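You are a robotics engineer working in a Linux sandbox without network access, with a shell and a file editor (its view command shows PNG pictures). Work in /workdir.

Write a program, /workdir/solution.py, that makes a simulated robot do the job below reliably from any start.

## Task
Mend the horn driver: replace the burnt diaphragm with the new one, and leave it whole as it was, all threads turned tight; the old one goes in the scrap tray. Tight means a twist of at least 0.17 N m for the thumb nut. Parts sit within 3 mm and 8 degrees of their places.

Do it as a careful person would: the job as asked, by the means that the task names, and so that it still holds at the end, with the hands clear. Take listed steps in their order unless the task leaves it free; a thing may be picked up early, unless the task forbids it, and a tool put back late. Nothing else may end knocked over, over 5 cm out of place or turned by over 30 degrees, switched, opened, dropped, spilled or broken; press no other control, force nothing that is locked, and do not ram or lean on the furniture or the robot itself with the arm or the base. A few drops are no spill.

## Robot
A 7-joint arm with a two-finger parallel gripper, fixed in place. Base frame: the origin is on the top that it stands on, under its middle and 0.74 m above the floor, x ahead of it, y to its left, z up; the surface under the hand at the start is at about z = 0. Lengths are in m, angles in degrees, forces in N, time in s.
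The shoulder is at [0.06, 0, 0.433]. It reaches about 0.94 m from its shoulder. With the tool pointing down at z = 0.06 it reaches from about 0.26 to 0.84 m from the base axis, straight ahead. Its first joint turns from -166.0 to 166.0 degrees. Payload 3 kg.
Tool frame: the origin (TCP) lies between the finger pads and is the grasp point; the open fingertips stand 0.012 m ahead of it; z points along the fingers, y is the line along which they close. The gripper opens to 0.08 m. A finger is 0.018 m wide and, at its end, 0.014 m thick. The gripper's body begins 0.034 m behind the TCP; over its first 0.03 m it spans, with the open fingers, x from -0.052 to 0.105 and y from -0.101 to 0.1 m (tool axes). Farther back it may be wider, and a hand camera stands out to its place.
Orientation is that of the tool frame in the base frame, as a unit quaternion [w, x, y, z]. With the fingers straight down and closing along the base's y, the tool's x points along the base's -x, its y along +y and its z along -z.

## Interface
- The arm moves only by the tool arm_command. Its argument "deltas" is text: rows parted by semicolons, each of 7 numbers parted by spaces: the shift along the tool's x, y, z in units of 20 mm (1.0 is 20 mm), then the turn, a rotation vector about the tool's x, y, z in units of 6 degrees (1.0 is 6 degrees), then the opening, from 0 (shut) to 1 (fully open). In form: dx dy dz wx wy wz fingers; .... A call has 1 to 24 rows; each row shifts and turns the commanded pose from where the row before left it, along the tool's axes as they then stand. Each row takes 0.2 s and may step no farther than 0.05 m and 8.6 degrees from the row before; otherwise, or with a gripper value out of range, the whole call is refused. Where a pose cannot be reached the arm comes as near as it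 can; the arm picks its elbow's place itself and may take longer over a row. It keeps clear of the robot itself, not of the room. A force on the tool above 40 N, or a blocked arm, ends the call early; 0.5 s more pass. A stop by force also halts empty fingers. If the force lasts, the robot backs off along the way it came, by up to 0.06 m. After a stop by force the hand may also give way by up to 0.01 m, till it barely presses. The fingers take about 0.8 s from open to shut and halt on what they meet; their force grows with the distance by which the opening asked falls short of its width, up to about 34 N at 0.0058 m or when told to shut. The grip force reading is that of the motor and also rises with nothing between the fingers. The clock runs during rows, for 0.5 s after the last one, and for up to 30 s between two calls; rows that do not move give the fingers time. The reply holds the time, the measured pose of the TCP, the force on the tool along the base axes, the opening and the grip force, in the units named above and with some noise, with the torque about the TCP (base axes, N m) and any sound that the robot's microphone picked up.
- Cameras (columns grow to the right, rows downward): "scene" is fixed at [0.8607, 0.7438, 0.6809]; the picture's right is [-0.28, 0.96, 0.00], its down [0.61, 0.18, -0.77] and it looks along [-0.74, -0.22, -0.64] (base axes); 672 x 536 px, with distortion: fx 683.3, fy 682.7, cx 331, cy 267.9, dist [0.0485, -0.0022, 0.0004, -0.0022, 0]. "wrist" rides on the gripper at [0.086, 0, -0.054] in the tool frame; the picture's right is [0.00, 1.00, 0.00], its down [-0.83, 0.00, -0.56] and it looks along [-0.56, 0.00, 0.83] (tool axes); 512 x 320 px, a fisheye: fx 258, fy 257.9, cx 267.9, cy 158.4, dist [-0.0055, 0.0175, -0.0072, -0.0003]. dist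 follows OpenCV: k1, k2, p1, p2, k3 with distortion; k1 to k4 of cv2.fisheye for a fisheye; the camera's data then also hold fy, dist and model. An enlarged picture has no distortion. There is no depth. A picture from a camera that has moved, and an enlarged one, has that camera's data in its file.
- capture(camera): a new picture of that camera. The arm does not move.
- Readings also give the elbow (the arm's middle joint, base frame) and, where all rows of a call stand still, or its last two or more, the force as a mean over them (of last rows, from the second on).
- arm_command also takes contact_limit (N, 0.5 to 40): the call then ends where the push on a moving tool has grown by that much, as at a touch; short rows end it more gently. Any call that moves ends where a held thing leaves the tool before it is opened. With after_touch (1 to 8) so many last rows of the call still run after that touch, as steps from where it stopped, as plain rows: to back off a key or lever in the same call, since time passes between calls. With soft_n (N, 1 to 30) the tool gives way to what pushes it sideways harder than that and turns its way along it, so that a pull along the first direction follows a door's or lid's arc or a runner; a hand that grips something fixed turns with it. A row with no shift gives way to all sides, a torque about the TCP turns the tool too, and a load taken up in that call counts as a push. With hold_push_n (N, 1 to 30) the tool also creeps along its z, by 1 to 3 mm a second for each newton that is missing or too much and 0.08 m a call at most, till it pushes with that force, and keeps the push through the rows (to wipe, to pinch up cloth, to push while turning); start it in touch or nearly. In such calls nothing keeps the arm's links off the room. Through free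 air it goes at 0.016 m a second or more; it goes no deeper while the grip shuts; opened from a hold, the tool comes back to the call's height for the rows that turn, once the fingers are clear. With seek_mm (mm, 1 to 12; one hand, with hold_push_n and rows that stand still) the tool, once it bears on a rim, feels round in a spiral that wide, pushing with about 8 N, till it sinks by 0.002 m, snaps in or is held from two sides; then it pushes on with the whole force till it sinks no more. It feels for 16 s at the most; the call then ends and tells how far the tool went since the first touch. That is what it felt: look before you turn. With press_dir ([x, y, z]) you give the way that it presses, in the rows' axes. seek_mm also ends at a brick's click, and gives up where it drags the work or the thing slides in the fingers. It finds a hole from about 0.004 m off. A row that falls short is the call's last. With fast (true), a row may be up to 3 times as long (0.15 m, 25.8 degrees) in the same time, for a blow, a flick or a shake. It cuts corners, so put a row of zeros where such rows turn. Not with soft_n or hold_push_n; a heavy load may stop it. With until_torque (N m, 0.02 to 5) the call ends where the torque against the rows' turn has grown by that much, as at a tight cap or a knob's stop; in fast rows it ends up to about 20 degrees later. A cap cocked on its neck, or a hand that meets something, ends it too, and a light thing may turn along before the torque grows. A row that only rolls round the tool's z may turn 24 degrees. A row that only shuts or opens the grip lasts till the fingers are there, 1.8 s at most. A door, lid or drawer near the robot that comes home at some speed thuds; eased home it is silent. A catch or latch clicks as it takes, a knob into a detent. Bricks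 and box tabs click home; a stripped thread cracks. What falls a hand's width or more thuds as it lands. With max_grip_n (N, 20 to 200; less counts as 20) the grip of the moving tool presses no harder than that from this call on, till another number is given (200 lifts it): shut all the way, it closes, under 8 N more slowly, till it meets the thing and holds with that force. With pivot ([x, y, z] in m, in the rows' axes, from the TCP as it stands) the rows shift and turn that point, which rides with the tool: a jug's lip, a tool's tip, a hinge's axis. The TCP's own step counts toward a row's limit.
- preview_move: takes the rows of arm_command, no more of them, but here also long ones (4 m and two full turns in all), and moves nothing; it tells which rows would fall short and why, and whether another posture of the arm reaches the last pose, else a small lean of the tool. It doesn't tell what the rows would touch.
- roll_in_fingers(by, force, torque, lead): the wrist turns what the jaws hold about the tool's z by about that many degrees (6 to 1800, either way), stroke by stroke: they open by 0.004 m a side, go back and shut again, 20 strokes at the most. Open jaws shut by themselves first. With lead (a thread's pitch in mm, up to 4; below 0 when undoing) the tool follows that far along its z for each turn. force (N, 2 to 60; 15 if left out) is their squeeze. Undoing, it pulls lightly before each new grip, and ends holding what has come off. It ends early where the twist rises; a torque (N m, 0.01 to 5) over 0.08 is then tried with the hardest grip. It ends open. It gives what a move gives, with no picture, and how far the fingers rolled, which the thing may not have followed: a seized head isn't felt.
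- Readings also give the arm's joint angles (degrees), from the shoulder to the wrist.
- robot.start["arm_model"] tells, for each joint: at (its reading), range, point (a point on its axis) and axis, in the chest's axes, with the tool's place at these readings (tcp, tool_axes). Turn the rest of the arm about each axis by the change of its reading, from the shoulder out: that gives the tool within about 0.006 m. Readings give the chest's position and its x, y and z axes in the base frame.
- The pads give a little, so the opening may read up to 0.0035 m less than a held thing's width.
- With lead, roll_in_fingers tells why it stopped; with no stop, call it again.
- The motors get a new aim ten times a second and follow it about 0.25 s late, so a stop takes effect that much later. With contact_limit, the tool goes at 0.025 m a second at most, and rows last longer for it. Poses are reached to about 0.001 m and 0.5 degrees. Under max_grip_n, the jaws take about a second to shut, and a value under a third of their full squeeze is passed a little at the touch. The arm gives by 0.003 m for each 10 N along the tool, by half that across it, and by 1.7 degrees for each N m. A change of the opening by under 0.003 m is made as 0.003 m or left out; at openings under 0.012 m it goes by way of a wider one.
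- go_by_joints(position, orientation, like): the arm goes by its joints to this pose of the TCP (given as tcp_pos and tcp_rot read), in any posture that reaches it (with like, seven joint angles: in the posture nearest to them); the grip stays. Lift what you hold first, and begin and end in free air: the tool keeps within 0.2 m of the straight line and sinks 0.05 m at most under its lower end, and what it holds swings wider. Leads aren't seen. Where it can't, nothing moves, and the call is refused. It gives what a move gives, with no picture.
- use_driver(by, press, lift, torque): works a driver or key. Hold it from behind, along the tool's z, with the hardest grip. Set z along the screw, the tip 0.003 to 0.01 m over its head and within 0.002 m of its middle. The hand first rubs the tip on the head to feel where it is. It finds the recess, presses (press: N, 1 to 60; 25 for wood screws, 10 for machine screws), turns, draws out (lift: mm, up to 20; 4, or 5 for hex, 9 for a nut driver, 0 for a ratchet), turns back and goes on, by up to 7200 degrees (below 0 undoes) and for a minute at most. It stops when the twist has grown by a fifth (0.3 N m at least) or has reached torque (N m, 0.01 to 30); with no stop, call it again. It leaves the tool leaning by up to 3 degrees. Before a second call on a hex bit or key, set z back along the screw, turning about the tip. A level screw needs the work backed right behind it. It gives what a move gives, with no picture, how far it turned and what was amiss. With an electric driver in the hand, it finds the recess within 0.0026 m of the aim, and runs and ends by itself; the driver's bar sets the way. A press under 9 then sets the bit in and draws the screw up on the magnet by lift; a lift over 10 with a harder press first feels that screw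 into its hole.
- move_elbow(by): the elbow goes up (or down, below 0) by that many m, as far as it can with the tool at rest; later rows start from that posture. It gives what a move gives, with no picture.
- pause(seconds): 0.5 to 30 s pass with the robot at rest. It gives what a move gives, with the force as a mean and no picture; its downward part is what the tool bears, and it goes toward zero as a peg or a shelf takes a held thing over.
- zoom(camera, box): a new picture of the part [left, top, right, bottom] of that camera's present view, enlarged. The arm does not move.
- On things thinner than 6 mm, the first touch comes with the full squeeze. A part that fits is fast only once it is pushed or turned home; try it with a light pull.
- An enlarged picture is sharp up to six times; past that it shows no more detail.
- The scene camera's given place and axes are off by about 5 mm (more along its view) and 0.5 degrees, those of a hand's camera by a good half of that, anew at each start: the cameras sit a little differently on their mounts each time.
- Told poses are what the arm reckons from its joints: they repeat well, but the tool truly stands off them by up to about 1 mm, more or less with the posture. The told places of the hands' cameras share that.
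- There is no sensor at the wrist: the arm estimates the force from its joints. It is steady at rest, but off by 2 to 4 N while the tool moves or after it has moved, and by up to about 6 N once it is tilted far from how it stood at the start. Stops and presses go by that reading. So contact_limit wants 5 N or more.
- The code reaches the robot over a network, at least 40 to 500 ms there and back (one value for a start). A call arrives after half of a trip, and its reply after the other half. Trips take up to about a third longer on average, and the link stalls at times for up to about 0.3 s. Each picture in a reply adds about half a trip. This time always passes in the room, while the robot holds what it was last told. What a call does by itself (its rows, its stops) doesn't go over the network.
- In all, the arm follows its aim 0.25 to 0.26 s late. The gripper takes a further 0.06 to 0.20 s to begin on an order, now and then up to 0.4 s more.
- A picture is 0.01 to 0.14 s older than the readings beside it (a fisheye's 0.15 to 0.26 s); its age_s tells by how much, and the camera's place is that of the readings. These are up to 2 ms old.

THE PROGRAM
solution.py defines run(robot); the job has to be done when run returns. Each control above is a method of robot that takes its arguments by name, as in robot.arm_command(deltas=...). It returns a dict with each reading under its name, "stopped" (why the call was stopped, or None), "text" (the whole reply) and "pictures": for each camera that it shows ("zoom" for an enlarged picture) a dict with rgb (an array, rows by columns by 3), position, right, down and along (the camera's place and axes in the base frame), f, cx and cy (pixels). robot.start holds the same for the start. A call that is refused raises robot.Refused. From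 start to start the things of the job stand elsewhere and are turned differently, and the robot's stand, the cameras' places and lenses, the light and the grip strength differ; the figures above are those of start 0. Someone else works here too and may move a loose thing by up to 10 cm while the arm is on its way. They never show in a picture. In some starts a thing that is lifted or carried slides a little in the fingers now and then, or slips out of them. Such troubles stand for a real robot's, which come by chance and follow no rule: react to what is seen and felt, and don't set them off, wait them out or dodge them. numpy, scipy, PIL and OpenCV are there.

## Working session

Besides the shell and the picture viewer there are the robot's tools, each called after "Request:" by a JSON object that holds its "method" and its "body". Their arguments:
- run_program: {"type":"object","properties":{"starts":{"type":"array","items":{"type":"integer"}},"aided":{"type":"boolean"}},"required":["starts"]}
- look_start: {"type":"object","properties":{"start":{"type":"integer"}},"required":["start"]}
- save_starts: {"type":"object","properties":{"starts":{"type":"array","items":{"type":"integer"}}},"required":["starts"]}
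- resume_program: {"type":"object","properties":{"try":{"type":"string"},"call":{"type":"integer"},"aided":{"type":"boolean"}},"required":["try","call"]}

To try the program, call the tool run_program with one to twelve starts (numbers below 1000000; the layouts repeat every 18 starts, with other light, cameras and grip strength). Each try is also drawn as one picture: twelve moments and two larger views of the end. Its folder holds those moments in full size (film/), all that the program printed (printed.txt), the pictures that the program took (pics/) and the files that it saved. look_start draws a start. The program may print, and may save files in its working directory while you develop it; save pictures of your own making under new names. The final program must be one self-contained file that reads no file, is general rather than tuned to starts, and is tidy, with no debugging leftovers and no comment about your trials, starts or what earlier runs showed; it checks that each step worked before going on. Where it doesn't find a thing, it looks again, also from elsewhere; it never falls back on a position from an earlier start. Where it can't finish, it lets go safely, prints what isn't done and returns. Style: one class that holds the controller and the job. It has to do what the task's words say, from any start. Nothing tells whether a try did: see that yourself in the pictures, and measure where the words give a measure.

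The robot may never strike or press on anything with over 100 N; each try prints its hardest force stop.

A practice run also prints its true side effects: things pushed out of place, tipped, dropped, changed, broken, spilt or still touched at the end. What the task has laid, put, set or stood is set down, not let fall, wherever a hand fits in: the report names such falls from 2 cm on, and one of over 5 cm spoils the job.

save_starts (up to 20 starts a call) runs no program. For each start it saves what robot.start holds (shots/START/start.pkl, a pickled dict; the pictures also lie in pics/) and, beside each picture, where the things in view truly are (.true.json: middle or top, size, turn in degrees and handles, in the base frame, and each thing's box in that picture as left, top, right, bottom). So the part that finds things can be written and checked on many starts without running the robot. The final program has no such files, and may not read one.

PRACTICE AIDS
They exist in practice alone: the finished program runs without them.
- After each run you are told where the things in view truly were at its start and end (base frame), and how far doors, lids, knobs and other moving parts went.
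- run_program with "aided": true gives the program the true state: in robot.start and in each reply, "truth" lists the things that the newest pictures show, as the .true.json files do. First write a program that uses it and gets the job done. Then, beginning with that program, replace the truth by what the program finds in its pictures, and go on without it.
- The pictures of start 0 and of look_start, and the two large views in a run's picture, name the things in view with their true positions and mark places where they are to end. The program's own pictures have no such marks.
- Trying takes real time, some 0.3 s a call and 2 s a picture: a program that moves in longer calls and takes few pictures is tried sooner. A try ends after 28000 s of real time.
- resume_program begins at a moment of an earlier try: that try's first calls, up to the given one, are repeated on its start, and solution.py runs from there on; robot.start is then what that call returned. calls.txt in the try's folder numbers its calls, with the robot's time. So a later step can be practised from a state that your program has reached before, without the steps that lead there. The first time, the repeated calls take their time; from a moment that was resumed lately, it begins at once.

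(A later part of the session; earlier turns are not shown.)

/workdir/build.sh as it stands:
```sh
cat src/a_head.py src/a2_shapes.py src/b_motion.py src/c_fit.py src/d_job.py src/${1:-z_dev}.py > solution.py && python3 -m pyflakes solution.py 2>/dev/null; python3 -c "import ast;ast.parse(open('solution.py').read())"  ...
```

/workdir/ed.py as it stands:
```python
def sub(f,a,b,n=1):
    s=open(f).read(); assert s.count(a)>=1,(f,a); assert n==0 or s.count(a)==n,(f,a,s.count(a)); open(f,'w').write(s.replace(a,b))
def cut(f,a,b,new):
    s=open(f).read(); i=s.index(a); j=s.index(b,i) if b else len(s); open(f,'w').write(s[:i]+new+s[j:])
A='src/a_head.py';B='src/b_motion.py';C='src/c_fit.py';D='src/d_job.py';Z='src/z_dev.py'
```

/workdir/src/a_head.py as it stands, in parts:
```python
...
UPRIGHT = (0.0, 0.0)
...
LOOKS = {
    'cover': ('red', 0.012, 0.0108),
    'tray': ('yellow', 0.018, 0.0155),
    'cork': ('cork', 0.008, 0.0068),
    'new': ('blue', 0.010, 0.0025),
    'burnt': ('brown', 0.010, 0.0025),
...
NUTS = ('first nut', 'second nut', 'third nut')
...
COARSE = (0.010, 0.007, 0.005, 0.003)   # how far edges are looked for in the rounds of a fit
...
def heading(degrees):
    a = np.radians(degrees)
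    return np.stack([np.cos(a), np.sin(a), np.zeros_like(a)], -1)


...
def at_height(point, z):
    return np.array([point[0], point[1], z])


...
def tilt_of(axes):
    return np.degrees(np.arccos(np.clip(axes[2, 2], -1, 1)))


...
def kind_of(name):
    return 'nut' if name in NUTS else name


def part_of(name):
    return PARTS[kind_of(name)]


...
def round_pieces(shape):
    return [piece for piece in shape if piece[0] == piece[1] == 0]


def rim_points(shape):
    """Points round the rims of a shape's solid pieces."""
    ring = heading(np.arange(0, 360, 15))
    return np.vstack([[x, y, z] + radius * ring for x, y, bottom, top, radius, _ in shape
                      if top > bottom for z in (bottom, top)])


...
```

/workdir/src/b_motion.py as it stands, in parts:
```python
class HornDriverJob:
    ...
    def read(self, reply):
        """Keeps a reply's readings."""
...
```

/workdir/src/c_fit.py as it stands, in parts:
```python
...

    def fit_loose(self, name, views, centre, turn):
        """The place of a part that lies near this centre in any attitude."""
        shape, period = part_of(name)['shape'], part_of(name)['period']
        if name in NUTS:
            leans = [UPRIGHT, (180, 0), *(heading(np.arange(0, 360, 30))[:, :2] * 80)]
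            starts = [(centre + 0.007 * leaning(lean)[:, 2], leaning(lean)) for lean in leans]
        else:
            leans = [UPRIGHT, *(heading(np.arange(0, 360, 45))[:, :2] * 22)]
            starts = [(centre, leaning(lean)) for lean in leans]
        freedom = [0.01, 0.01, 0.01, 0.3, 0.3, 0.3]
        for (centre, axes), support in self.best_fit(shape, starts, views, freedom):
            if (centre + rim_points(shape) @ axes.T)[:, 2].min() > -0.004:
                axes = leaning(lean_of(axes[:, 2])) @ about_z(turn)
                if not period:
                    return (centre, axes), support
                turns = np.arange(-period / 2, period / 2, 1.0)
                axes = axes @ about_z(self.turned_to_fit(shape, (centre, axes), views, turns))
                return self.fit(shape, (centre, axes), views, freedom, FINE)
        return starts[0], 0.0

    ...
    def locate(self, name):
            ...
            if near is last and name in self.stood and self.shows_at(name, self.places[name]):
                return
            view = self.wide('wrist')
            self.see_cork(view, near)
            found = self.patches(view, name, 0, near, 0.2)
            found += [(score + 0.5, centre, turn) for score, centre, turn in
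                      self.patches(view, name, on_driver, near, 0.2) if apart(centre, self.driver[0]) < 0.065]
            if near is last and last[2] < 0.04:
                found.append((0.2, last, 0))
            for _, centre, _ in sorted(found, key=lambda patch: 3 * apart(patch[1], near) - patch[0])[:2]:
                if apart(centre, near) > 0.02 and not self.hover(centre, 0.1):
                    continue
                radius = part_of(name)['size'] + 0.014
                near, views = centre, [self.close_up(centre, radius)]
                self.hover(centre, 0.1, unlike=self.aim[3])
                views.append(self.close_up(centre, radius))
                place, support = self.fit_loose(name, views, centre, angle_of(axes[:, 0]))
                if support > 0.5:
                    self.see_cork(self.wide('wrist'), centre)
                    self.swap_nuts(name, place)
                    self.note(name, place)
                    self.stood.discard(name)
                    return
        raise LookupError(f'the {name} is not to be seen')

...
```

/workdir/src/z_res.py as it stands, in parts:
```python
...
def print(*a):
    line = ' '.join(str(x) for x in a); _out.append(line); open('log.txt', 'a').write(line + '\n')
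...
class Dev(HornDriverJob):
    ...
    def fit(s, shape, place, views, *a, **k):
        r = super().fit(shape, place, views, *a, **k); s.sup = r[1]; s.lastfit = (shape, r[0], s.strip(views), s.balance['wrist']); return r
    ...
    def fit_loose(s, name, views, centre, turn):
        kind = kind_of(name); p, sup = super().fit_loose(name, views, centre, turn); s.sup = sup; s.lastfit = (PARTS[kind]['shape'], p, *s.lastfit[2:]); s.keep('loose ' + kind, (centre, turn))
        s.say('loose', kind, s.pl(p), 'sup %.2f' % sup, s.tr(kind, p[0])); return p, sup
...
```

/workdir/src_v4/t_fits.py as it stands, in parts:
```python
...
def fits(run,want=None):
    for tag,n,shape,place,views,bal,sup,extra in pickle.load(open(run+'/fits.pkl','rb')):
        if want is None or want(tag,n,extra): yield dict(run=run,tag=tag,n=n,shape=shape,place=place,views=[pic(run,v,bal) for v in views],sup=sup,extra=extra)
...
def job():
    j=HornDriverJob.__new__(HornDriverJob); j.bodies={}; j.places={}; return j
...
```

Request:
{"method": "resume_program", "body": {"try": "029_start2", "call": 519, "aided": true}}

```text
start 2: the program ran to its end; ended at 1267 s after 131 calls; force stops 0; side effects: none; picture: runs/037_start2/film.png
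truly, at the start (base frame, m): new diaphragm middle [0.044, -0.591, 0.007], turned 165.0 degrees; driver cover middle [0.17, -0.5, 0.063], turned 90.0 degrees; thumb nut middle [0.124, -0.5, 0.073], turned 90.0 degrees; thumb nut middle [0.193, -0.54, 0.073], turned 90.0 degrees; thumb nut middle [0.193, -0.46, 0.073], turned 90.0 degrees; scrap top [0.15, -0.2, 0.004], turned 86.0 degrees; scrap tray middle [0.15, -0.2, 0.014], turned 86.0 degrees; driver magnet middle [0.17, -0.5, 0.033], turned 90.0 degrees
truly, at the end (base frame, m): driver cover middle [0.169, -0.499, 0.063], turned 91.0 degrees; thumb nut middle [0.374, -0.498, 0.016], turned -96.0 degrees; thumb nut middle [0.123, -0.5, 0.073], turned -13.0 degrees; thumb nut middle [0.192, -0.46, 0.072], turned -10.0 degrees; burnt diaphragm middle [0.157, -0.195, 0.011], turned 60.0 degrees; scrap top [0.15, -0.2, 0.004], turned 86.0 degrees; scrap tray middle [0.15, -0.2, 0.014], turned 86.0 degrees; driver magnet middle [0.169, -0.5, 0.033], turned 90.0 degrees; driver leaflet middle [-0.161, -0.474, 0.133], turned 90.0 degrees
[2 1066s] == step tighten third nut
[9 1074s] loose nut [ 370.7 -498.     8.5] yaw -12.6 tilt 161.9 sup 0.43 true [ 374. -498.   16.] yaw -96.0 tilt 180
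[13 1081s] loose nut [ 374.  -504.4   12.9] yaw -178.2 tilt 65.4 sup 0.31 true [ 374. -498.   16.] yaw -96.0 tilt 180
[23 1095s] loose nut [ 272.2 -480.9   21. ] yaw 112.4 tilt 80.2 sup 0.00 true [ 192. -460.   72.] yaw -10.0 tilt 0
[29 1105s] loose nut [ 156.1 -196.1   14.9] yaw -153.8 tilt 85.7 sup 0.65 true [ 192. -460.   72.] yaw -10.0 tilt 0
the hand does not get at the third nut; trying again
[39 1121s] loose nut [ 162.5 -197.7   13.8] yaw -125.2 tilt 77.5 sup 0.58 true [ 192. -460.   72.] yaw -10.0 tilt 0
the hand does not get at the third nut; trying again
[49 1136s] loose nut [ 153.  -195.2   17.5] yaw -118.7 tilt 82.1 sup 0.54 true [ 192. -460.   72.] yaw -10.0 tilt 0
the hand does not get at the third nut; trying again
[59 1152s] loose nut [ 154.3 -188.    17.8] yaw -165.1 tilt 81.0 sup 0.53 true [ 192. -460.   72.] yaw -10.0 tilt 0
the hand does not get at the third nut; trying again
[69 1168s] loose nut [ 151.9 -196.    20.8] yaw 168.9 tilt 74.2 sup 0.55 true [ 192. -460.   72.] yaw -10.0 tilt 0
the hand does not get at the third nut; trying again
[79 1185s] loose nut [ 157.6 -199.9   22.4] yaw -159.0 tilt 72.9 sup 0.57 true [ 192. -460.   72.] yaw -10.0 tilt 0
the hand does not get at the third nut; trying again
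[89 1201s] loose nut [ 157.9 -198.9   13.4] yaw 157.8 tilt 175.4 sup 0.57 true [ 192. -460.   72.] yaw -10.0 tilt 0
[91 1201s] grasp third nut [ 160.8 -200.9   36.8] turn-az 63 lean [ 5.4 40. ] gap 2.5
the fingers did not close on the third nut; trying again
[110 1230s] loose nut [ 159.  -192.7   14.3] yaw 152.9 tilt 81.8 sup 0.61 true [ 192. -460.   72.] yaw -10.0 tilt 0
the hand does not get at the third nut; trying again
[120 1246s] loose nut [ 159.5 -201.2   15. ] yaw 172.6 tilt 75.7 sup 0.59 true [ 192. -460.   72.] yaw -10.0 tilt 0
the hand does not get at the third nut; trying again
[130 1264s] loose nut [ 160.9 -194.9   18.7] yaw 172.9 tilt 75.5 sup 0.61 true [ 192. -460.   72.] yaw -10.0 tilt 0
the hand does not get at the third nut; trying again
Traceback (most recent call last):
  File "solution.py", line 1547, in run
    job.attempt(job.tighten,'third nut')
    ~~~~~~~~~~~^^^^^^^^^^^^^^^^^^^^^^^^^
  File "solut
```

```bash
cd /workdir && python3 src/t_fits.py 4 450 037_start2:9,13,29,39
```

```text
loose nut 9 runs/037_start2/pics/580_zoom.json (512, 512, 3)
loose nut 9 runs/037_start2/pics/583_zoom.json (512, 512, 3)
loose nut 13 runs/037_start2/pics/584_zoom.json (512, 512, 3)
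loose nut 13 runs/037_start2/pics/587_zoom.json (512, 512, 3)
loose nut 29 runs/037_start2/pics/600_zoom.json (512, 512, 3)
loose nut 29 runs/037_start2/pics/603_zoom.json (512, 512, 3)
loose nut 39 runs/037_start2/pics/610_zoom.json (512, 512, 3)
loose nut 39 runs/037_start2/pics/613_zoom.json (512, 512, 3)
```

View /workdir/v/a.png

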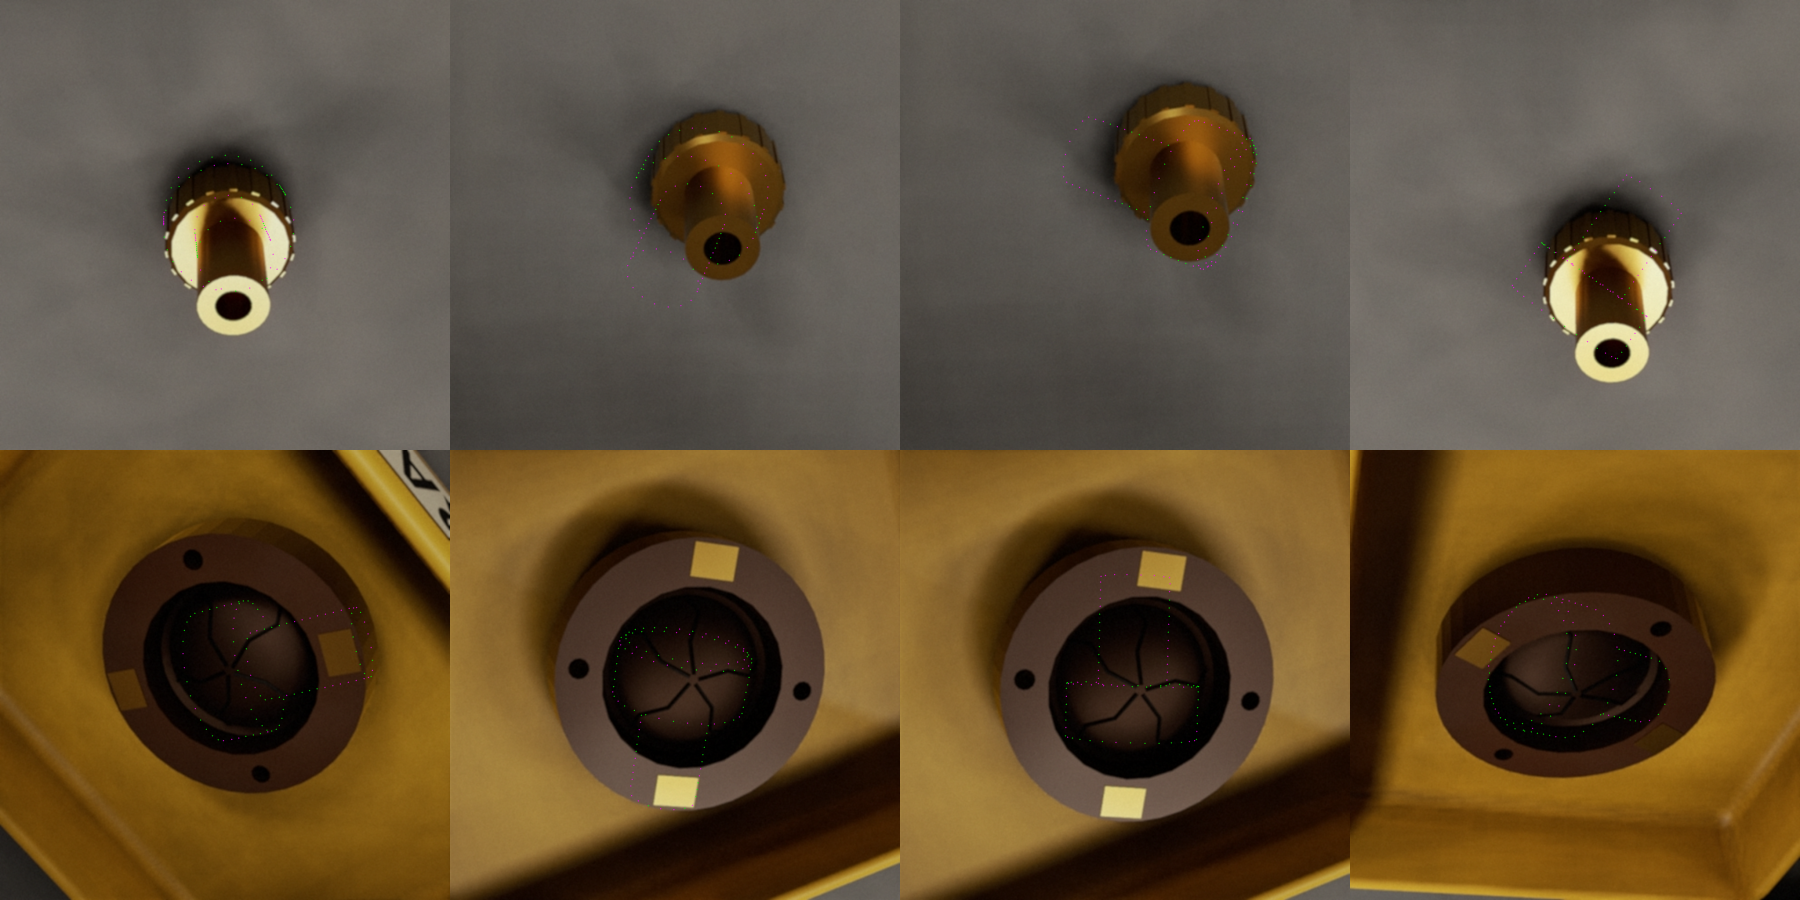

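```bash
cd /workdir && for f in runs/*/log.txt; do grep -H "loose" $f | cut -c6-150; done | sed 's#/log.txt##' | awk '{print}' | grep -E "^(02[0-9]|03)" | grep -v "loose new" | head -150; ls runs | tr '\n' ' '
```

```text
021_start1:[173 370s] loose burnt [298.6 298.9  11.3] yaw 51.3 tilt 0.4 sup 0.92 true [299. 299.  11.] yaw -129.0 tilt 0
021_start1:[261 474s] loose cover [ 78.6 404.   13.6] yaw 27.3 tilt 0.1 sup 0.86 true [ 79. 404.  11.] yaw -93.0 tilt 0
021_start1:[292 513s] loose nut [129.3 544.   25.8] yaw 4.9 tilt 1.1 sup 0.90 true [129. 544.  16.] yaw -83.0 tilt 0
021_start1:[334 604s] loose nut [180.2 473.8  25.8] yaw -40.2 tilt 1.0 sup 0.88 true [180. 474.  16.] yaw -127.0 tilt 0
021_start1:[397 717s] loose nut [108.1 635.7  25.6] yaw -5.8 tilt 1.1 sup 0.87 true [108. 636.  16.] yaw -94.0 tilt 0
021_start2:[191 402s] loose burnt [ 160.9 -201.3   11.2] yaw -105.5 tilt 0.7 sup 0.78 true [ 161. -201.   11.] yaw 74.0 tilt 0
021_start2:[312 542s] loose cover [ 398.6 -602.    13.9] yaw -31.3 tilt 0.2 sup 0.72 true [ 398. -602.   11.] yaw 88.0 tilt 0
021_start2:[330 568s] loose cover [ 398.7 -601.8   13.3] yaw -31.5 tilt 0.4 sup 0.66 true [ 398. -602.   11.] yaw 88.0 tilt 0
021_start2:[379 632s] loose nut [ 187.2 -258.3   23.2] yaw -27.3 tilt 76.4 sup 0.36 true [ 305. -415.   16.] yaw 84.0 tilt 0
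021_start2:[385 642s] loose nut [ 282.2 -617.8   26.2] yaw -10.7 tilt 0.8 sup 0.89 true [ 283. -618.   16.] yaw 97.0 tilt 0
021_start2:[425 736s] loose nut [ 331.  -499.    26.2] yaw -34.4 tilt 0.9 sup 0.86 true [ 331. -499.   16.] yaw 60.0 tilt 0
021_start2:[442 755s] loose nut [ 305.2 -415.5   26. ] yaw -34.4 tilt 1.0 sup 0.88 true [ 305. -415.   16.] yaw 84.0 tilt 0
021_start2:[492 863s] loose nut [ 330.8 -499.2   26. ] yaw 0.3 tilt 0.8 sup 0.91 true [ 331. -499.   16.] yaw 60.0 tilt 0
021_start2:[516 890s] loose nut [ 319.2 -442.     4.9] yaw -132.3 tilt 179.3 sup 0.76 true [ 331. -499.   43.] yaw 60.0 tilt 2
021_start2:[525 904s] loose nut [ 319.3 -441.8    5.1] yaw 74.1 tilt 179.3 sup 0.74 true [ 331. -499.   43.] yaw 60.0 tilt 2
021_start2:[534 918s] loose nut [ 319.3 -441.8    6.6] yaw 74.1 tilt 1.0 sup 0.82 true [ 331. -499.   43.] yaw 60.0 tilt 2
021_start2:[543 932s] loose nut [ 319.1 -441.8    4.9] yaw 167.3 tilt 179.6 sup 0.75 true [ 331. -499.   43.] yaw 60.0 tilt 2
021_start2:[552 946s] loose nut [ 319.2 -441.7    6.4] yaw 167.3 tilt 1.2 sup 0.77 true [ 331. -499.   43.] yaw 60.0 tilt 2
021_start5:[206 411s] loose burnt [301.7 301.2  11.4] yaw 121.6 tilt 0.2 sup 0.96 true [302. 301.  11.] yaw -59.0 tilt 0
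021_start5:[275 490s] loose cover [101.8 465.7  13.2] yaw 34.6 tilt 0.1 sup 0.92 true [103. 466.  11.] yaw -86.0 tilt 0
021_start5:[293 512s] loose cover [ 26.8 443.1  13.4] yaw 34.4 tilt 0.1 sup 0.90 true [ 28. 443.  11.] yaw -86.0 tilt 0
021_start5:[311 536s] loose cover [ 26.8 443.   13.1] yaw 34.3 tilt 0.1 sup 0.89 true [ 28. 443.  11.] yaw -86.0 tilt 0
021_start5:[341 575s] loose nut [118.3 588.6  25.9] yaw -4.0 tilt 1.0 sup 0.87 true [119. 589.  16.] yaw -92.0 tilt 0
021_start5:[385 669s] loose nut [136.1 675.5  25.8] yaw -32.8 tilt 1.3 sup 0.87 true [137. 675.  16.] yaw -121.0 tilt 0
021_start5:[400 686s] loose nut [136.  675.6  25.7] yaw -32.8 tilt 1.1 sup 0.93 true [137. 675.  16.] yaw -121.0 tilt 0
021_start5:[443 776s] loose nut [235.6 448.   25.7] yaw -13.3 tilt 1.2 sup 0.84 true [236. 448.  16.] yaw -102.0 tilt 0
021_start7:[221 448s] loose burnt [299.6 200.5  11.6] yaw 120.2 tilt 0.2 sup 0.95 true [299. 200.  11.] yaw -60.0 tilt 0
021_start7:[281 526s] loose cover [  6.  442.2  13.4] yaw 27.1 tilt 0.0 sup 0.90 true [  6. 442.  11.] yaw -93.0 tilt 0
021_start7:[299 552s] loose cover [  5.9 442.3  13.3] yaw 27.1 tilt 0.2 sup 0.86 true [  6. 442.  11.] yaw -93.0 tilt 0
021_start7:[328 593s] loose nut [137.8 574.6  25.8] yaw -33.3 tilt 0.8 sup 0.86 true [138. 575.  16.] yaw 119.0 tilt 0
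021_start7:[371 686s] loose nut [119.5 487.2  25.9] yaw 1.4 tilt 1.0 sup 0.85 true [120. 487.  16.] yaw -85.0 tilt 0
021_start7:[386 705s] loose nut [119.8 487.1  26.1] yaw 1.4 tilt 1.0 sup 0.85 true [120. 487.  16.] yaw -85.0 tilt 0
021_start7:[401 723s] loose nut [119.5 487.3  25.9] yaw 1.4 tilt 0.9 sup 0.88 true [120. 487.  16.] yaw -85.0 tilt 0
021_start7:[442 815s] loose nut [198.6 361.   26. ] yaw -28.2 tilt 0.6 sup 0.80 true [199. 361.  16.] yaw -115.0 tilt 0
022_start4:[185 458s] loose cover [ 485.7 -400.4   13.2] yaw -32.7 tilt 0.1 sup 0.91 true [ 485. -400.   11.] yaw 87.0 tilt 0
026_start12:[349 673s] loose nut [254.9 494.5  25.7] yaw 52.8 tilt 1.1 sup 0.87 true [255. 495.  16.] yaw 146.0 tilt 0
026_start12:[533 892s] loose nut [229.3 677.7   5.4] yaw -98.4 tilt 178.6 sup 0.82 true [229. 678.  16.] yaw -98.0 tilt 179
026_start12:[563 945s] loose nut [100.4 618.6  13.9] yaw -57.8 tilt 73.4 sup 0.88 true [109. 624.  11.] yaw -64.0 tilt 73
026_start12:[615 1011s] loose nut [120.5 608.5  25.9] yaw -47.8 tilt 1.5 sup 0.95 true [120. 609.  16.] yaw -70.0 tilt 0
029_start16:[67 148s] loose nut [572.8 309.6  25.8] yaw -18.9 tilt 0.2 sup 0.94 true [574. 309.  16.] yaw -16.0 tilt 0
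029_start2:[358 725s] loose nut [  71.9 -369.5    5.8] yaw 99.9 tilt 179.6 sup 0.89 true [  72. -369.   16.] yaw -72.0 tilt 180
029_start2:[389 784s] loose nut [ 365.4 -505.6    5.5] yaw 51.3 tilt 179.5 sup 0.91 true [ 366. -505.   16.] yaw -72.0 tilt 180
029_start2:[425 848s] loose nut [ 347.4 -485.5    5.9] yaw 138.2 tilt 179.4 sup 0.89 true [ 347. -485.   16.] yaw -106.0 tilt 180
029_start2:[453 905s] loose nut [ 367.9 -501.1   10.9] yaw 79.5 tilt 170.1 sup 0.41 true [ 374. -498.   16.] yaw -96.0 tilt 180
029_start2:[463 918s] loose nut [ 275.7 -619.9   25.8] yaw 157.6 tilt 0.2 sup 0.94 true [ 276. -620.   16.] yaw -66.0 tilt 0
029_start2:[526 1072s] loose nut [ 374.3 -498.4    4.2] yaw -5.1 tilt 162.0 sup 0.50 true [ 374. -498.   16.] yaw -96.0 tilt 180
029_start2:[557 1132s] loose nut [ 348.  -501.5    5.5] yaw 178.5 tilt 179.7 sup 0.89 true [ 365. -499.   20.] yaw -89.0 tilt 142
029_start2:[578 1178s] loose nut [ 348.  -502.3    5.8] yaw -39.7 tilt 179.5 sup 0.91 true [ 348. -502.   16.] yaw -65.0 tilt 180
029_start2:[606 1233s] loose nut [ 369.3 -502.5    5.6] yaw -130.4 tilt 179.7 sup 0.89 true [ 370. -502.   16.] yaw -76.0 tilt 180
029_start2:[636 1291s] loose nut [ 352.  -498.9    5.9] yaw -98.9 tilt 179.3 sup 0.89 true [ 352. -498.   16.] yaw -84.0 tilt 180
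029_start2:[659 1335s] loose nut [ 340.1 -493.8   18.6] yaw -113.6 tilt 83.7 sup 0.37 true [ 352. -499.   16.] yaw -81.0 tilt 180
029_start2:[665 1346s] loose nut [ 198.3 -691.    14.1] yaw -139.3 tilt 78.4 sup 0.32 true [ 123. -500.   73.] yaw -13.0 tilt 0
029_start2:[673 1358s] loose nut [ 351.8 -499.1    5.2] yaw -117.4 tilt 179.3 sup 0.84 true [ 352. -499.   16.] yaw -81.0 tilt 180
029_start2:[703 1418s] loose nut [ 356.  -498.2   12. ] yaw -147.6 tilt 171.3 sup 0.40 true [ 356. -497.   19.] yaw -89.0 tilt 161
029_start2:[709 1428s] loose nut [ 205.1 -689.9   14.3] yaw 174.7 tilt 97.8 sup 0.37 true [ 123. -500.   73.] yaw -13.0 tilt 0
029_start2:[717 1442s] loose nut [ 362.9 -500.     5.7] yaw -130.6 tilt 179.2 sup 0.89 true [ 356. -497.   19.] yaw -89.0 tilt 161
029_start2:[745 1502s] loose nut [ 365.2 -505.2    5.6] yaw -96.8 tilt 179.8 sup 0.86 true [ 365. -505.   16.] yaw -90.0 tilt 180
029_start4:[229 544s] loose burnt [ 210.6 -189.2   20.1] yaw 49.1 tilt 41.6 sup 0.38 true [206. -92.  11.] yaw -127.0 tilt 0
029_start4:[235 556s] loose burnt [295.7 -28.5  12. ] yaw -150.1 tilt 1.2 sup 0.01 true [206. -92.  11.] yaw -127.0 tilt 0
029_start4:[244 572s] loose burnt [217.  -68.8  13. ] yaw 50.9 tilt 14.0 sup 0.25 true [206. -92.  11.] yaw -127.0 tilt 0
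029_start4:[251 587s] loose burnt [  31.  -146.4   14.7] yaw 103.0 tilt 5.4 sup 0.02 true [206. -92.  11.] yaw -127.0 tilt 0
029_start4:[272 634s] loose burnt [162.5 -97.   16.7] yaw -154.0 tilt 27.7 sup 0.16 true [206. -92.  11.] yaw -127.0 tilt 0
029_start4:[282 650s] loose burnt [206.1 -92.   12.6] yaw 52.8 tilt 0.3 sup 0.97 true [206. -92.  11.] yaw -127.0 tilt 0
037_start2:[9 1074s] loose nut [ 370.7 -498.     8.5] yaw -12.6 tilt 161.9 sup 0.43 true [ 374. -498.   16.] yaw -96.0 tilt 180
037_start2:[13 1081s] loose nut [ 374.  -504.4   12.9] yaw -178.2 tilt 65.4 sup 0.31 true [ 374. -498.   16.] yaw -96.0 tilt 180
037_start2:[23 1095s] loose nut [ 272.2 -480.9   21. ] yaw 112.4 tilt 80.2 sup 0.00 true [ 192. -460.   72.] yaw -10.0 tilt 0
037_start2:[29 1105s] loose nut [ 156.1 -196.1   14.9] yaw -153.8 tilt 85.7 sup 0.65 true [ 192. -460.   72.] yaw -10.0 tilt 0
037_start2:[39 1121s] loose nut [ 162.5 -197.7   13.8] yaw -125.2 tilt 77.5 sup 0.58 true [ 192. -460.   72.] yaw -10.0 tilt 0
037_start2:[49 1136s] loose nut [ 153.  -195.2   17.5] yaw -118.7 tilt 82.1 sup 0.54 true [ 192. -460.   72.] yaw -10.0 tilt 0
037_start2:[59 1152s] loose nut [ 154.3 -188.    17.8] yaw -165.1 tilt 81.0 sup 0.53 true [ 192. -460.   72.] yaw -10.0 tilt 0
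037_start2:[69 1168s] loose nut [ 151.9 -196.    20.8] yaw 168.9 tilt 74.2 sup 0.55 true [ 192. -460.   72.] yaw -10.0 tilt 0
037_start2:[79 1185s] loose nut [ 157.6 -199.9   22.4] yaw -159.0 tilt 72.9 sup 0.57 true [ 192. -460.   72.] yaw -10.0 tilt 0
037_start2:[89 1201s] loose nut [ 157.9 -198.9   13.4] yaw 157.8 tilt 175.4 sup 0.57 true [ 192. -460.   72.] yaw -10.0 tilt 0
037_start2:[110 1230s] loose nut [ 159.  -192.7   14.3] yaw 152.9 tilt 81.8 sup 0.61 true [ 192. -460.   72.] yaw -10.0 tilt 0
037_start2:[120 1246s] loose nut [ 159.5 -201.2   15. ] yaw 172.6 tilt 75.7 sup 0.59 true [ 192. -460.   72.] yaw -10.0 tilt 0
037_start2:[130 1264s] loose nut [ 160.9 -194.9   18.7] yaw 172.9 tilt 75.5 sup 0.61 true [ 192. -460.   72.] yaw -10.0 tilt 0
002_start1 003_start4 004_start4 005_start4 006_start4 008_start0 008_start10 008_start12 008_start13 008_start3 008_start9 009_start4 010_start4 011_start4 012_start4 013_start4 014_start4 015_start4 016_start4 017_start4 018_start4 019_start0 019_start12 019_start13 019_start5 020_start10 020_start19 020_start20 020_start22 020_start24 020_start26 020_start3 020_start9 021_start1 021_start2 021_start5 021_start7 022_start0 022_start2 022_start3 022_start4 023_start0 024_start0 024_start7 025_start0 025_start1 025_start7 026_start0 026_start10 026_start11 026_start12 026_start13 026_start6 026_start8 026_start9 027_start10 028_start12 028_start13 028_start3 028_start7 028_start8 028_start9 029_start10 029_start14 029_start15 029_start16 029_start17 029_start2 029_start3 029_start4 030_start10 031_start10 032_start10 033_start10 034_start10 035_start10 036_start10 037_start2 
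```

```bash
cd /workdir && cat > e3.py <<'EOF'
from ed import *
cut(C, "    def fit_loose(self, name, views, centre, turn):", "        freedom = [0.01, 0.01, 0.01, 0.3, 0.3, 0.3]", '''    def fit_loose(self, name, views, centre, turn):
        """The place of a part that lies near this centre in any attitude."""
        shape, period = part_of(name)['shape'], part_of(name)['period']
        floor, starts = centre[2] - LOOKS[kind_of(name)][1], []
        if name in NUTS:
            leans = [UPRIGHT, (180, 0), *(heading(np.arange(0, 360, 30))[:, :2] * 73)]
        else:
            leans = [UPRIGHT, *(heading(np.arange(0, 360, 45))[:, :2] * 22)]
        for axes in map(leaning, leans):
            resting = at_height(centre, floor - (rim_points(shape) @ axes[2]).min()), axes
            starts.append(self.fit(round_pieces(shape), resting, views, [0.01, 0.01, 0, 0, 0, 0.3], COARSE, True)[0])
''')
EOF
python3 e3.py && sh build.sh && cat > src/t_loose.py <<'EOF'
exec(open('src/t_fits.py').read().split("if __name__")[0])
import re
j=job(); 
for run in sorted(glob.glob('runs/02[6-9]*')+glob.glob('runs/037*')):
    try: log=open(run+'/log.txt').read()
    except: continue
    for f in fits(run,lambda t,n,e:t.startswith('loose') and (len(sys.argv)<2 or sys.argv[1] in t) and e is not None):
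        kind=f['tag'].split()[1]; name='first nut' if kind=='nut' else kind
        t0=time.time(); p,sup=j.fit_loose(name,f['views'],*f['extra'])
        line=[l for l in log.split('\n') if '[%d '%f['n'] in l and 'loose' in l][0]
        print(run[5:],f['n'],kind,(p[0]*1000).round(),'tilt %.0f sup %.2f (was %.2f) %.1fs'%(tilt_of(p[1]),sup,f['sup'],time.time()-t0),line.split('sup')[1][5:], (f['extra'][0]*1000).round())
EOF
python3 src/t_loose.py
```

```text
1539 solution.py
026_start0 215 new [ 25. 519.  18.] tilt 31 sup 0.98 (was 0.98) 2.1s  true [ 26. 519.  17.] yaw -152.0 tilt 31 [ 28. 523.  10.]
026_start10 257 new [789.  62.  15.] tilt 22 sup 0.98 (was 0.98) 2.1s  true [789.  62.  13.] yaw 176.0 tilt 22 [790.  65.  10.]
026_start11 212 new [176. 749.   9.] tilt 0 sup 0.97 (was 0.97) 2.1s  true [175. 749.   7.] yaw -156.0 tilt 0 [176. 749.  10.]
026_start12 209 new [105. 756.  16.] tilt 22 sup 0.99 (was 0.99) 2.1s  true [105. 757.  13.] yaw 5.0 tilt 22 [102. 756.  10.]
026_start12 349 nut [255. 495.  26.] tilt 0 sup 0.87 (was 0.87) 2.5s  true [255. 495.  16.] yaw 146.0 tilt 0 [252. 495.  18.]
026_start12 533 nut [229. 678.   6.] tilt 180 sup 0.93 (was 0.82) 2.7s  true [229. 678.  16.] yaw -98.0 tilt 179 [232. 679.  18.]
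026_start12 563 nut [100. 618.  14.] tilt 73 sup 0.90 (was 0.88) 2.5s  true [109. 624.  11.] yaw -64.0 tilt 73 [110. 625.  18.]
026_start12 615 nut [120. 609.  26.] tilt 1 sup 0.95 (was 0.95) 2.5s  true [120. 609.  16.] yaw -70.0 tilt 0 [117. 608.  18.]
026_start13 209 new [825. 158.  12.] tilt 15 sup 0.97 (was 0.97) 2.1s  true [825. 157.  11.] yaw 131.0 tilt 16 [825. 160.  10.]
026_start6 209 new [794. 262.   9.] tilt 1 sup 0.99 (was 0.99) 2.1s  true [794. 262.   7.] yaw -69.0 tilt 0 [795. 262.  10.]
026_start8 209 new [552. 464.   9.] tilt 0 sup 0.97 (was 0.97) 2.0s  true [552. 465.   7.] yaw 39.0 tilt 0 [552. 464.  10.]
026_start9 215 new [396. 216.  15.] tilt 22 sup 1.00 (was 1.00) 2.1s  true [396. 216.  13.] yaw -78.0 tilt 22 [392. 217.  10.]
029_start10 222 new [788.  62.  15.] tilt 22 sup 0.98 (was 0.98) 2.1s  true [789.  62.  13.] yaw 176.0 tilt 22 [790.  65.  10.]
029_start14 232 new [608. 413.   8.] tilt 0 sup 0.97 (was 0.97) 2.0s  true [609. 414.   7.] yaw 26.0 tilt 0 [608. 414.  10.]
029_start15 213 new [603. 431.   9.] tilt 0 sup 0.97 (was 0.97) 2.1s  true [603. 432.   7.] yaw -149.0 tilt 0 [604. 431.  10.]
029_start16 67 nut [573. 310.  26.] tilt 0 sup 0.94 (was 0.94) 2.4s  true [574. 309.  16.] yaw -16.0 tilt 0 [570. 310.  18.]
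029_start16 267 new [782. 179.   9.] tilt 0 sup 0.99 (was 0.99) 2.0s  true [783. 179.   7.] yaw 59.0 tilt 0 [784. 178.  10.]
029_start17 278 new [ 667. -190.    8.] tilt 1 sup 0.97 (was 0.97) 2.2s  true [ 668. -190.    7.] yaw -52.0 tilt 0 [ 667. -190.   10.]
029_start2 216 new [  44. -591.    9.] tilt 0 sup 0.98 (was 0.98) 2.0s  true [  44. -591.    7.] yaw 165.0 tilt 0 [  44. -592.   10.]
029_start2 358 nut [  72. -369.    6.] tilt 180 sup 0.90 (was 0.89) 2.4s  true [  72. -369.   16.] yaw -72.0 tilt 180 [  72. -367.   18.]
029_start2 389 nut [ 365. -506.    5.] tilt 180 sup 0.90 (was 0.91) 2.4s  true [ 366. -505.   16.] yaw -72.0 tilt 180 [ 362. -502.   18.]
029_start2 425 nut [ 347. -486.    6.] tilt 179 sup 0.89 (was 0.89) 2.4s  true [ 347. -485.   16.] yaw -106.0 tilt 180 [ 343. -482.   18.]
029_start2 453 nut [ 374. -498.    5.] tilt 180 sup 0.90 (was 0.41) 2.4s  true [ 374. -498.   16.] yaw -96.0 tilt 180 [ 367. -502.   18.]
029_start2 463 nut [ 276. -620.   26.] tilt 0 sup 0.94 (was 0.94) 2.5s  true [ 276. -620.   16.] yaw -66.0 tilt 0 [ 277. -625.   18.]
029_start2 526 nut [ 375. -498.    6.] tilt 180 sup 0.90 (was 0.50) 2.4s  true [ 374. -498.   16.] yaw -96.0 tilt 180 [ 365. -499.   18.]
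029_start2 557 nut [ 348. -502.    5.] tilt 180 sup 0.90 (was 0.89) 2.4s  true [ 365. -499.   20.] yaw -89.0 tilt 142 [ 339. -499.   18.]
029_start2 578 nut [ 348. -502.    6.] tilt 179 sup 0.91 (was 0.91) 2.5s  true [ 348. -502.   16.] yaw -65.0 tilt 180 [ 350. -500.   18.]
029_start2 606 nut [ 369. -503.    6.] tilt 180 sup 0.89 (was 0.89) 2.4s  true [ 370. -502.   16.] yaw -76.0 tilt 180 [ 366. -501.   18.]
029_start2 636 nut [ 352. -499.    6.] tilt 179 sup 0.89 (was 0.89) 2.5s  true [ 352. -498.   16.] yaw -84.0 tilt 180 [ 349. -498.   18.]
029_start2 659 nut [ 352. -500.    6.] tilt 179 sup 0.91 (was 0.37) 2.5s  true [ 352. -499.   16.] yaw -81.0 tilt 180 [ 344. -497.   18.]
029_start2 665 nut [ 200. -691.   11.] tilt 78 sup 0.32 (was 0.32) 2.5s  true [ 123. -500.   73.] yaw -13.0 tilt 0 [ 196. -682.   18.]
029_start2 673 nut [ 352. -499.    5.] tilt 179 sup 0.85 (was 0.84) 2.5s  true [ 352. -499.   16.] yaw -81.0 tilt 180 [ 347. -496.   18.]
029_start2 703 nut [ 363. -500.    6.] tilt 179 sup 0.89 (was 0.40) 2.5s  true [ 356. -497.   19.] yaw -89.0 tilt 161 [ 354. -497.   18.]
029_start2 709 nut [ 201. -691.   10.] tilt 78 sup 0.29 (was 0.37) 2.5s  true [ 123. -500.   73.] yaw -13.0 tilt 0 [ 198. -685.   18.]
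029_start2 717 nut [ 363. -500.    6.] tilt 179 sup 0.88 (was 0.89) 2.5s  true [ 356. -497.   19.] yaw -89.0 tilt 161 [ 357. -499.   18.]
029_start2 745 nut [ 365. -505.    6.] tilt 180 sup 0.87 (was 0.86) 2.5s  true [ 365. -505.   16.] yaw -90.0 tilt 180 [ 362. -501.   18.]
029_start3 212 new [  66. -777.   13.] tilt 15 sup 0.98 (was 0.98) 2.1s  true [  67. -777.   11.] yaw 39.0 tilt 15 [  66. -774.   10.]
029_start4 229 burnt [ 208. -190.   21.] tilt 42 sup 0.38 (was 0.38) 2.1s  true [206. -92.  11.] yaw -127.0 tilt 0 [ 209. -196.   10.]
029_start4 235 burnt [297. -29.  13.] tilt 24 sup 0.03 (was 0.01) 2.1s  true [206. -92.  11.] yaw -127.0 tilt 0 [299. -24.  10.]
029_start4 244 burnt [216. -72.  16.] tilt 27 sup 0.26 (was 0.25) 2.1s  true [206. -92.  11.] yaw -127.0 tilt 0 [209. -65.  10.]
029_start4 251 burnt [  34. -148.   20.] tilt 28 sup 0.04 (was 0.02) 2.1s  true [206. -92.  11.] yaw -127.0 tilt 0 [  31. -147.   10.]
029_start4 272 burnt [162. -96.  18.] tilt 14 sup 0.21 (was 0.16) 2.1s  true [206. -92.  11.] yaw -127.0 tilt 0 [170. -89.  10.]
029_start4 282 burnt [206. -92.  13.] tilt 0 sup 0.97 (was 0.97) 2.1s  true [206. -92.  11.] yaw -127.0 tilt 0 [204. -88.  10.]
029_start4 290 new [ 321. -637.    9.] tilt 0 sup 0.97 (was 0.97) 2.1s  true [ 321. -637.    7.] yaw -81.0 tilt 0 [ 320. -637.   10.]
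037_start2 9 nut [ 375. -499.    6.] tilt 179 sup 0.85 (was 0.43) 2.5s  true [ 374. -498.   16.] yaw -96.0 tilt 180 [ 366. -497.   18.]
037_start2 13 nut [ 375. -498.    6.] tilt 179 sup 0.81 (was 0.31) 2.8s  true [ 374. -498.   16.] yaw -96.0 tilt 180 [ 360. -500.   12.]
037_start2 23 nut [ 264. -483.   12.] tilt 77 sup 0.07 (was 0.00) 2.5s  true [ 192. -460.   72.] yaw -10.0 tilt 0 [ 265. -481.   18.]
037_start2 29 nut [ 154. -195.   16.] tilt 73 sup 0.63 (was 0.65) 2.5s  true [ 192. -460.   72.] yaw -10.0 tilt 0 [ 157. -197.   18.]
037_start2 39 nut [ 153. -197.   15.] tilt 66 sup 0.57 (was 0.58) 2.5s  true [ 192. -460.   72.] yaw -10.0 tilt 0 [ 156. -196.   15.]
037_start2 49 nut [ 161. -200.   10.] tilt 76 sup 0.48 (was 0.54) 2.4s  true [ 192. -460.   72.] yaw -10.0 tilt 0 [ 162. -198.   14.]
037_start2 59 nut [ 153. -192.   16.] tilt 63 sup 0.63 (was 0.53) 2.4s  true [ 192. -460.   72.] yaw -10.0 tilt 0 [ 153. -195.   17.]
037_start2 69 nut [ 152. -195.   18.] tilt 60 sup 0.62 (was 0.55) 2.4s  true [ 192. -460.   72.] yaw -10.0 tilt 0 [ 154. -188.   18.]
037_start2 79 nut [ 152. -195.   19.] tilt 64 sup 0.60 (was 0.57) 2.4s  true [ 192. -460.   72.] yaw -10.0 tilt 0 [ 152. -196.   21.]
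037_start2 89 nut [ 156. -199.   20.] tilt 78 sup 0.56 (was 0.57) 2.5s  true [ 192. -460.   72.] yaw -10.0 tilt 0 [ 158. -200.   22.]
037_start2 110 nut [ 157. -197.   13.] tilt 64 sup 0.65 (was 0.61) 2.5s  true [ 192. -460.   72.] yaw -10.0 tilt 0 [ 158. -199.   13.]
037_start2 120 nut [ 161. -198.   11.] tilt 77 sup 0.57 (was 0.59) 2.5s  true [ 192. -460.   72.] yaw -10.0 tilt 0 [ 159. -193.   14.]
037_start2 130 nut [ 156. -200.    3.] tilt 172 sup 0.56 (was 0.61) 2.5s  true [ 192. -460.   72.] yaw -10.0 tilt 0 [ 160. -201.   15.]
```

```bash
cd /workdir && python3 - <<'EOF'
from ed import *
sub(C,"found.append((0.2, last, 0))","found.append((0.2, at_height(last, LOOKS[kind_of(name)][1]), 0))")
sub(C,"                if support > 0.5:\n                    self.see_cork","                if support > (0.7 if name in NUTS else 0.5):    # a small shape fits clutter more easily\n                    self.see_cork")
EOF
sh build.sh z_res
```

```text
1551 solution.py
```

Request:
{"method": "resume_program", "body": {"try": "029_start2", "call": 519, "aided": true}}

```text
start 2: the program ran to its end; ended at 1351 s after 152 calls; force stops 0; side effects: none; picture: runs/038_start2/film.png
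truly, at the start (base frame, m): new diaphragm middle [0.044, -0.591, 0.007], turned 165.0 degrees; driver cover middle [0.17, -0.5, 0.063], turned 90.0 degrees; thumb nut middle [0.124, -0.5, 0.073], turned 90.0 degrees; thumb nut middle [0.193, -0.54, 0.073], turned 90.0 degrees; thumb nut middle [0.193, -0.46, 0.073], turned 90.0 degrees; scrap top [0.15, -0.2, 0.004], turned 86.0 degrees; scrap tray middle [0.15, -0.2, 0.014], turned 86.0 degrees; driver magnet middle [0.17, -0.5, 0.033], turned 90.0 degrees
truly, at the end (base frame, m): driver cover middle [0.169, -0.499, 0.063], turned 91.0 degrees; thumb nut middle [0.193, -0.539, 0.072], turned -103.0 degrees; thumb nut middle [0.123, -0.5, 0.072], turned -13.0 degrees; thumb nut middle [0.192, -0.46, 0.072], turned -10.0 degrees; burnt diaphragm middle [0.157, -0.195, 0.011], turned 60.0 degrees; scrap top [0.15, -0.2, 0.004], turned 86.0 degrees; driver magnet middle [0.169, -0.5, 0.033], turned 90.0 degrees; cork rest middle [0.18, -0.73, 0.009], turned 98.0 degrees; driver leaflet middle [-0.161, -0.474, 0.133], turned 90.0 degrees; scrap tray middle [0.15, -0.2, 0.014], turned 86.0 degrees
an [-25.   -0.3] above 0.4 miss [-0.2  0.2 -0.3]
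[35 1114s] shows third nut [ 356.3 -490.6   25.5] yaw 1.6 tilt 0.0 sup 0.22 true [ 357. -488.   12.] yaw -179.0 tilt 90
[42 1122s] loose nut [ 357.  -498.6   12.8] yaw 1.4 tilt 89.7 sup 0.83 true [ 357. -488.   12.] yaw -179.0 tilt 90
[44 1122s] grasp third nut [ 357.  -500.4   19.7] turn-az -29 lean [39.7  0.8] gap 16.4
[51 1139s] take third nut precheck 0.93 open 0.0238 grip 39.7 F [0.3, -2.2, 1.2]
[54 1143s] held third nut [-2.  -0.3  6.4] lean [ 0.2 50.1] yaw 89.8 sup 0.85 open 0.0238
the third nut sits askew in the fingers; trying again
[59 1153s] lower third nut [ 359.3 -494.7   30.8] turn-az -30 lean [-30.   -0.4] above 0.1 miss [ 0.6 -0.2  0.2]
[62 1157s] shows third nut [ 359.8 -496.5   25.5] yaw 0.9 tilt 0.0 sup 0.37 true [ 359. -507.   11.] yaw 115.0 tilt 73
[69 1165s] loose nut [ 357.4 -516.5   14.1] yaw -5.6 tilt 72.5 sup 0.83 true [ 359. -507.   11.] yaw 115.0 tilt 73
[71 1165s] grasp third nut [ 357.1 -518.7   20.9] turn-az -39 lean [42.  -5.9] gap 14.4
[82 1187s] take third nut precheck 0.86 open 0.0238 grip 39.9 F [1.0, -3.3, 2.0]
[85 1191s] held third nut [-3.4 -0.3  7.4] lean [ 0.1 32.2] yaw 98.7 sup 0.98 open 0.0238
the third nut sits askew in the fingers; trying again
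[92 1204s] lower third nut [ 360.4 -493.1   30.4] turn-az -40 lean [-29.6   4.9] above -0.9 miss [ 0.4 -0.6 -0.1]
[95 1207s] shows third nut [ 359.5 -501.6   25.5] yaw 1.1 tilt 0.0 sup 0.76 true [ 360. -499.   16.] yaw 93.0 tilt 0
[98 1210s] shows third nut [ 359.7 -499.5   25.5] yaw 1.1 tilt 0.0 sup 0.83 true [ 360. -499.   16.] yaw 93.0 tilt 0
[99 1210s] grasp third nut [ 359.7 -499.5   26. ] turn-az -45 lean [ 0. -0.] gap 23.8
[106 1220s] take third nut precheck 0.86 open 0.0238 grip 39.6 F [-1.3, -1.7, 2.0]
[109 1224s] held third nut [ 0.7  0.  -0. ] lean [ 0.1 -0.2] yaw 104.9 sup 0.93 open 0.0238
[114 1233s] driver [ 169.2 -499.6    0. ] yaw -29.6 tilt 0.0 sup 0.74 pins 120 true [ 169. -500.   33.] yaw 90.0 tilt 0
[117 1235s] held third nut [ 1.1 -0.1 -0.1] lean [ 0.2 -0.2] yaw 104.9 sup 0.88 open 0.0235
[119 1235s] stud [-0.  0.  0.] sup 0.98
[126 1246s] lower third nut [ 192.4 -538.3   88.2] turn-az 163 lean [0. 0.] above 0.6 miss [ 0.1 -0.2 -0. ]
[128 1250s] takes True lag 2.7 [1.7, -7.9, -9.4]
   ! 144 roll_in_fingers the twist at the wrist rose to the torque asked for F [1.9, -1.9, -0.4]
   rolled 256.0
   ! 148 roll_in_fingers the twist at the wrist rose to the torque asked for F [0.9, -0.7, -1.2]
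   rolled 23.0
```

```bash
cd /workdir && sh build.sh && cp solution.py sol_039.py
```

```text
1539 solution.py
```

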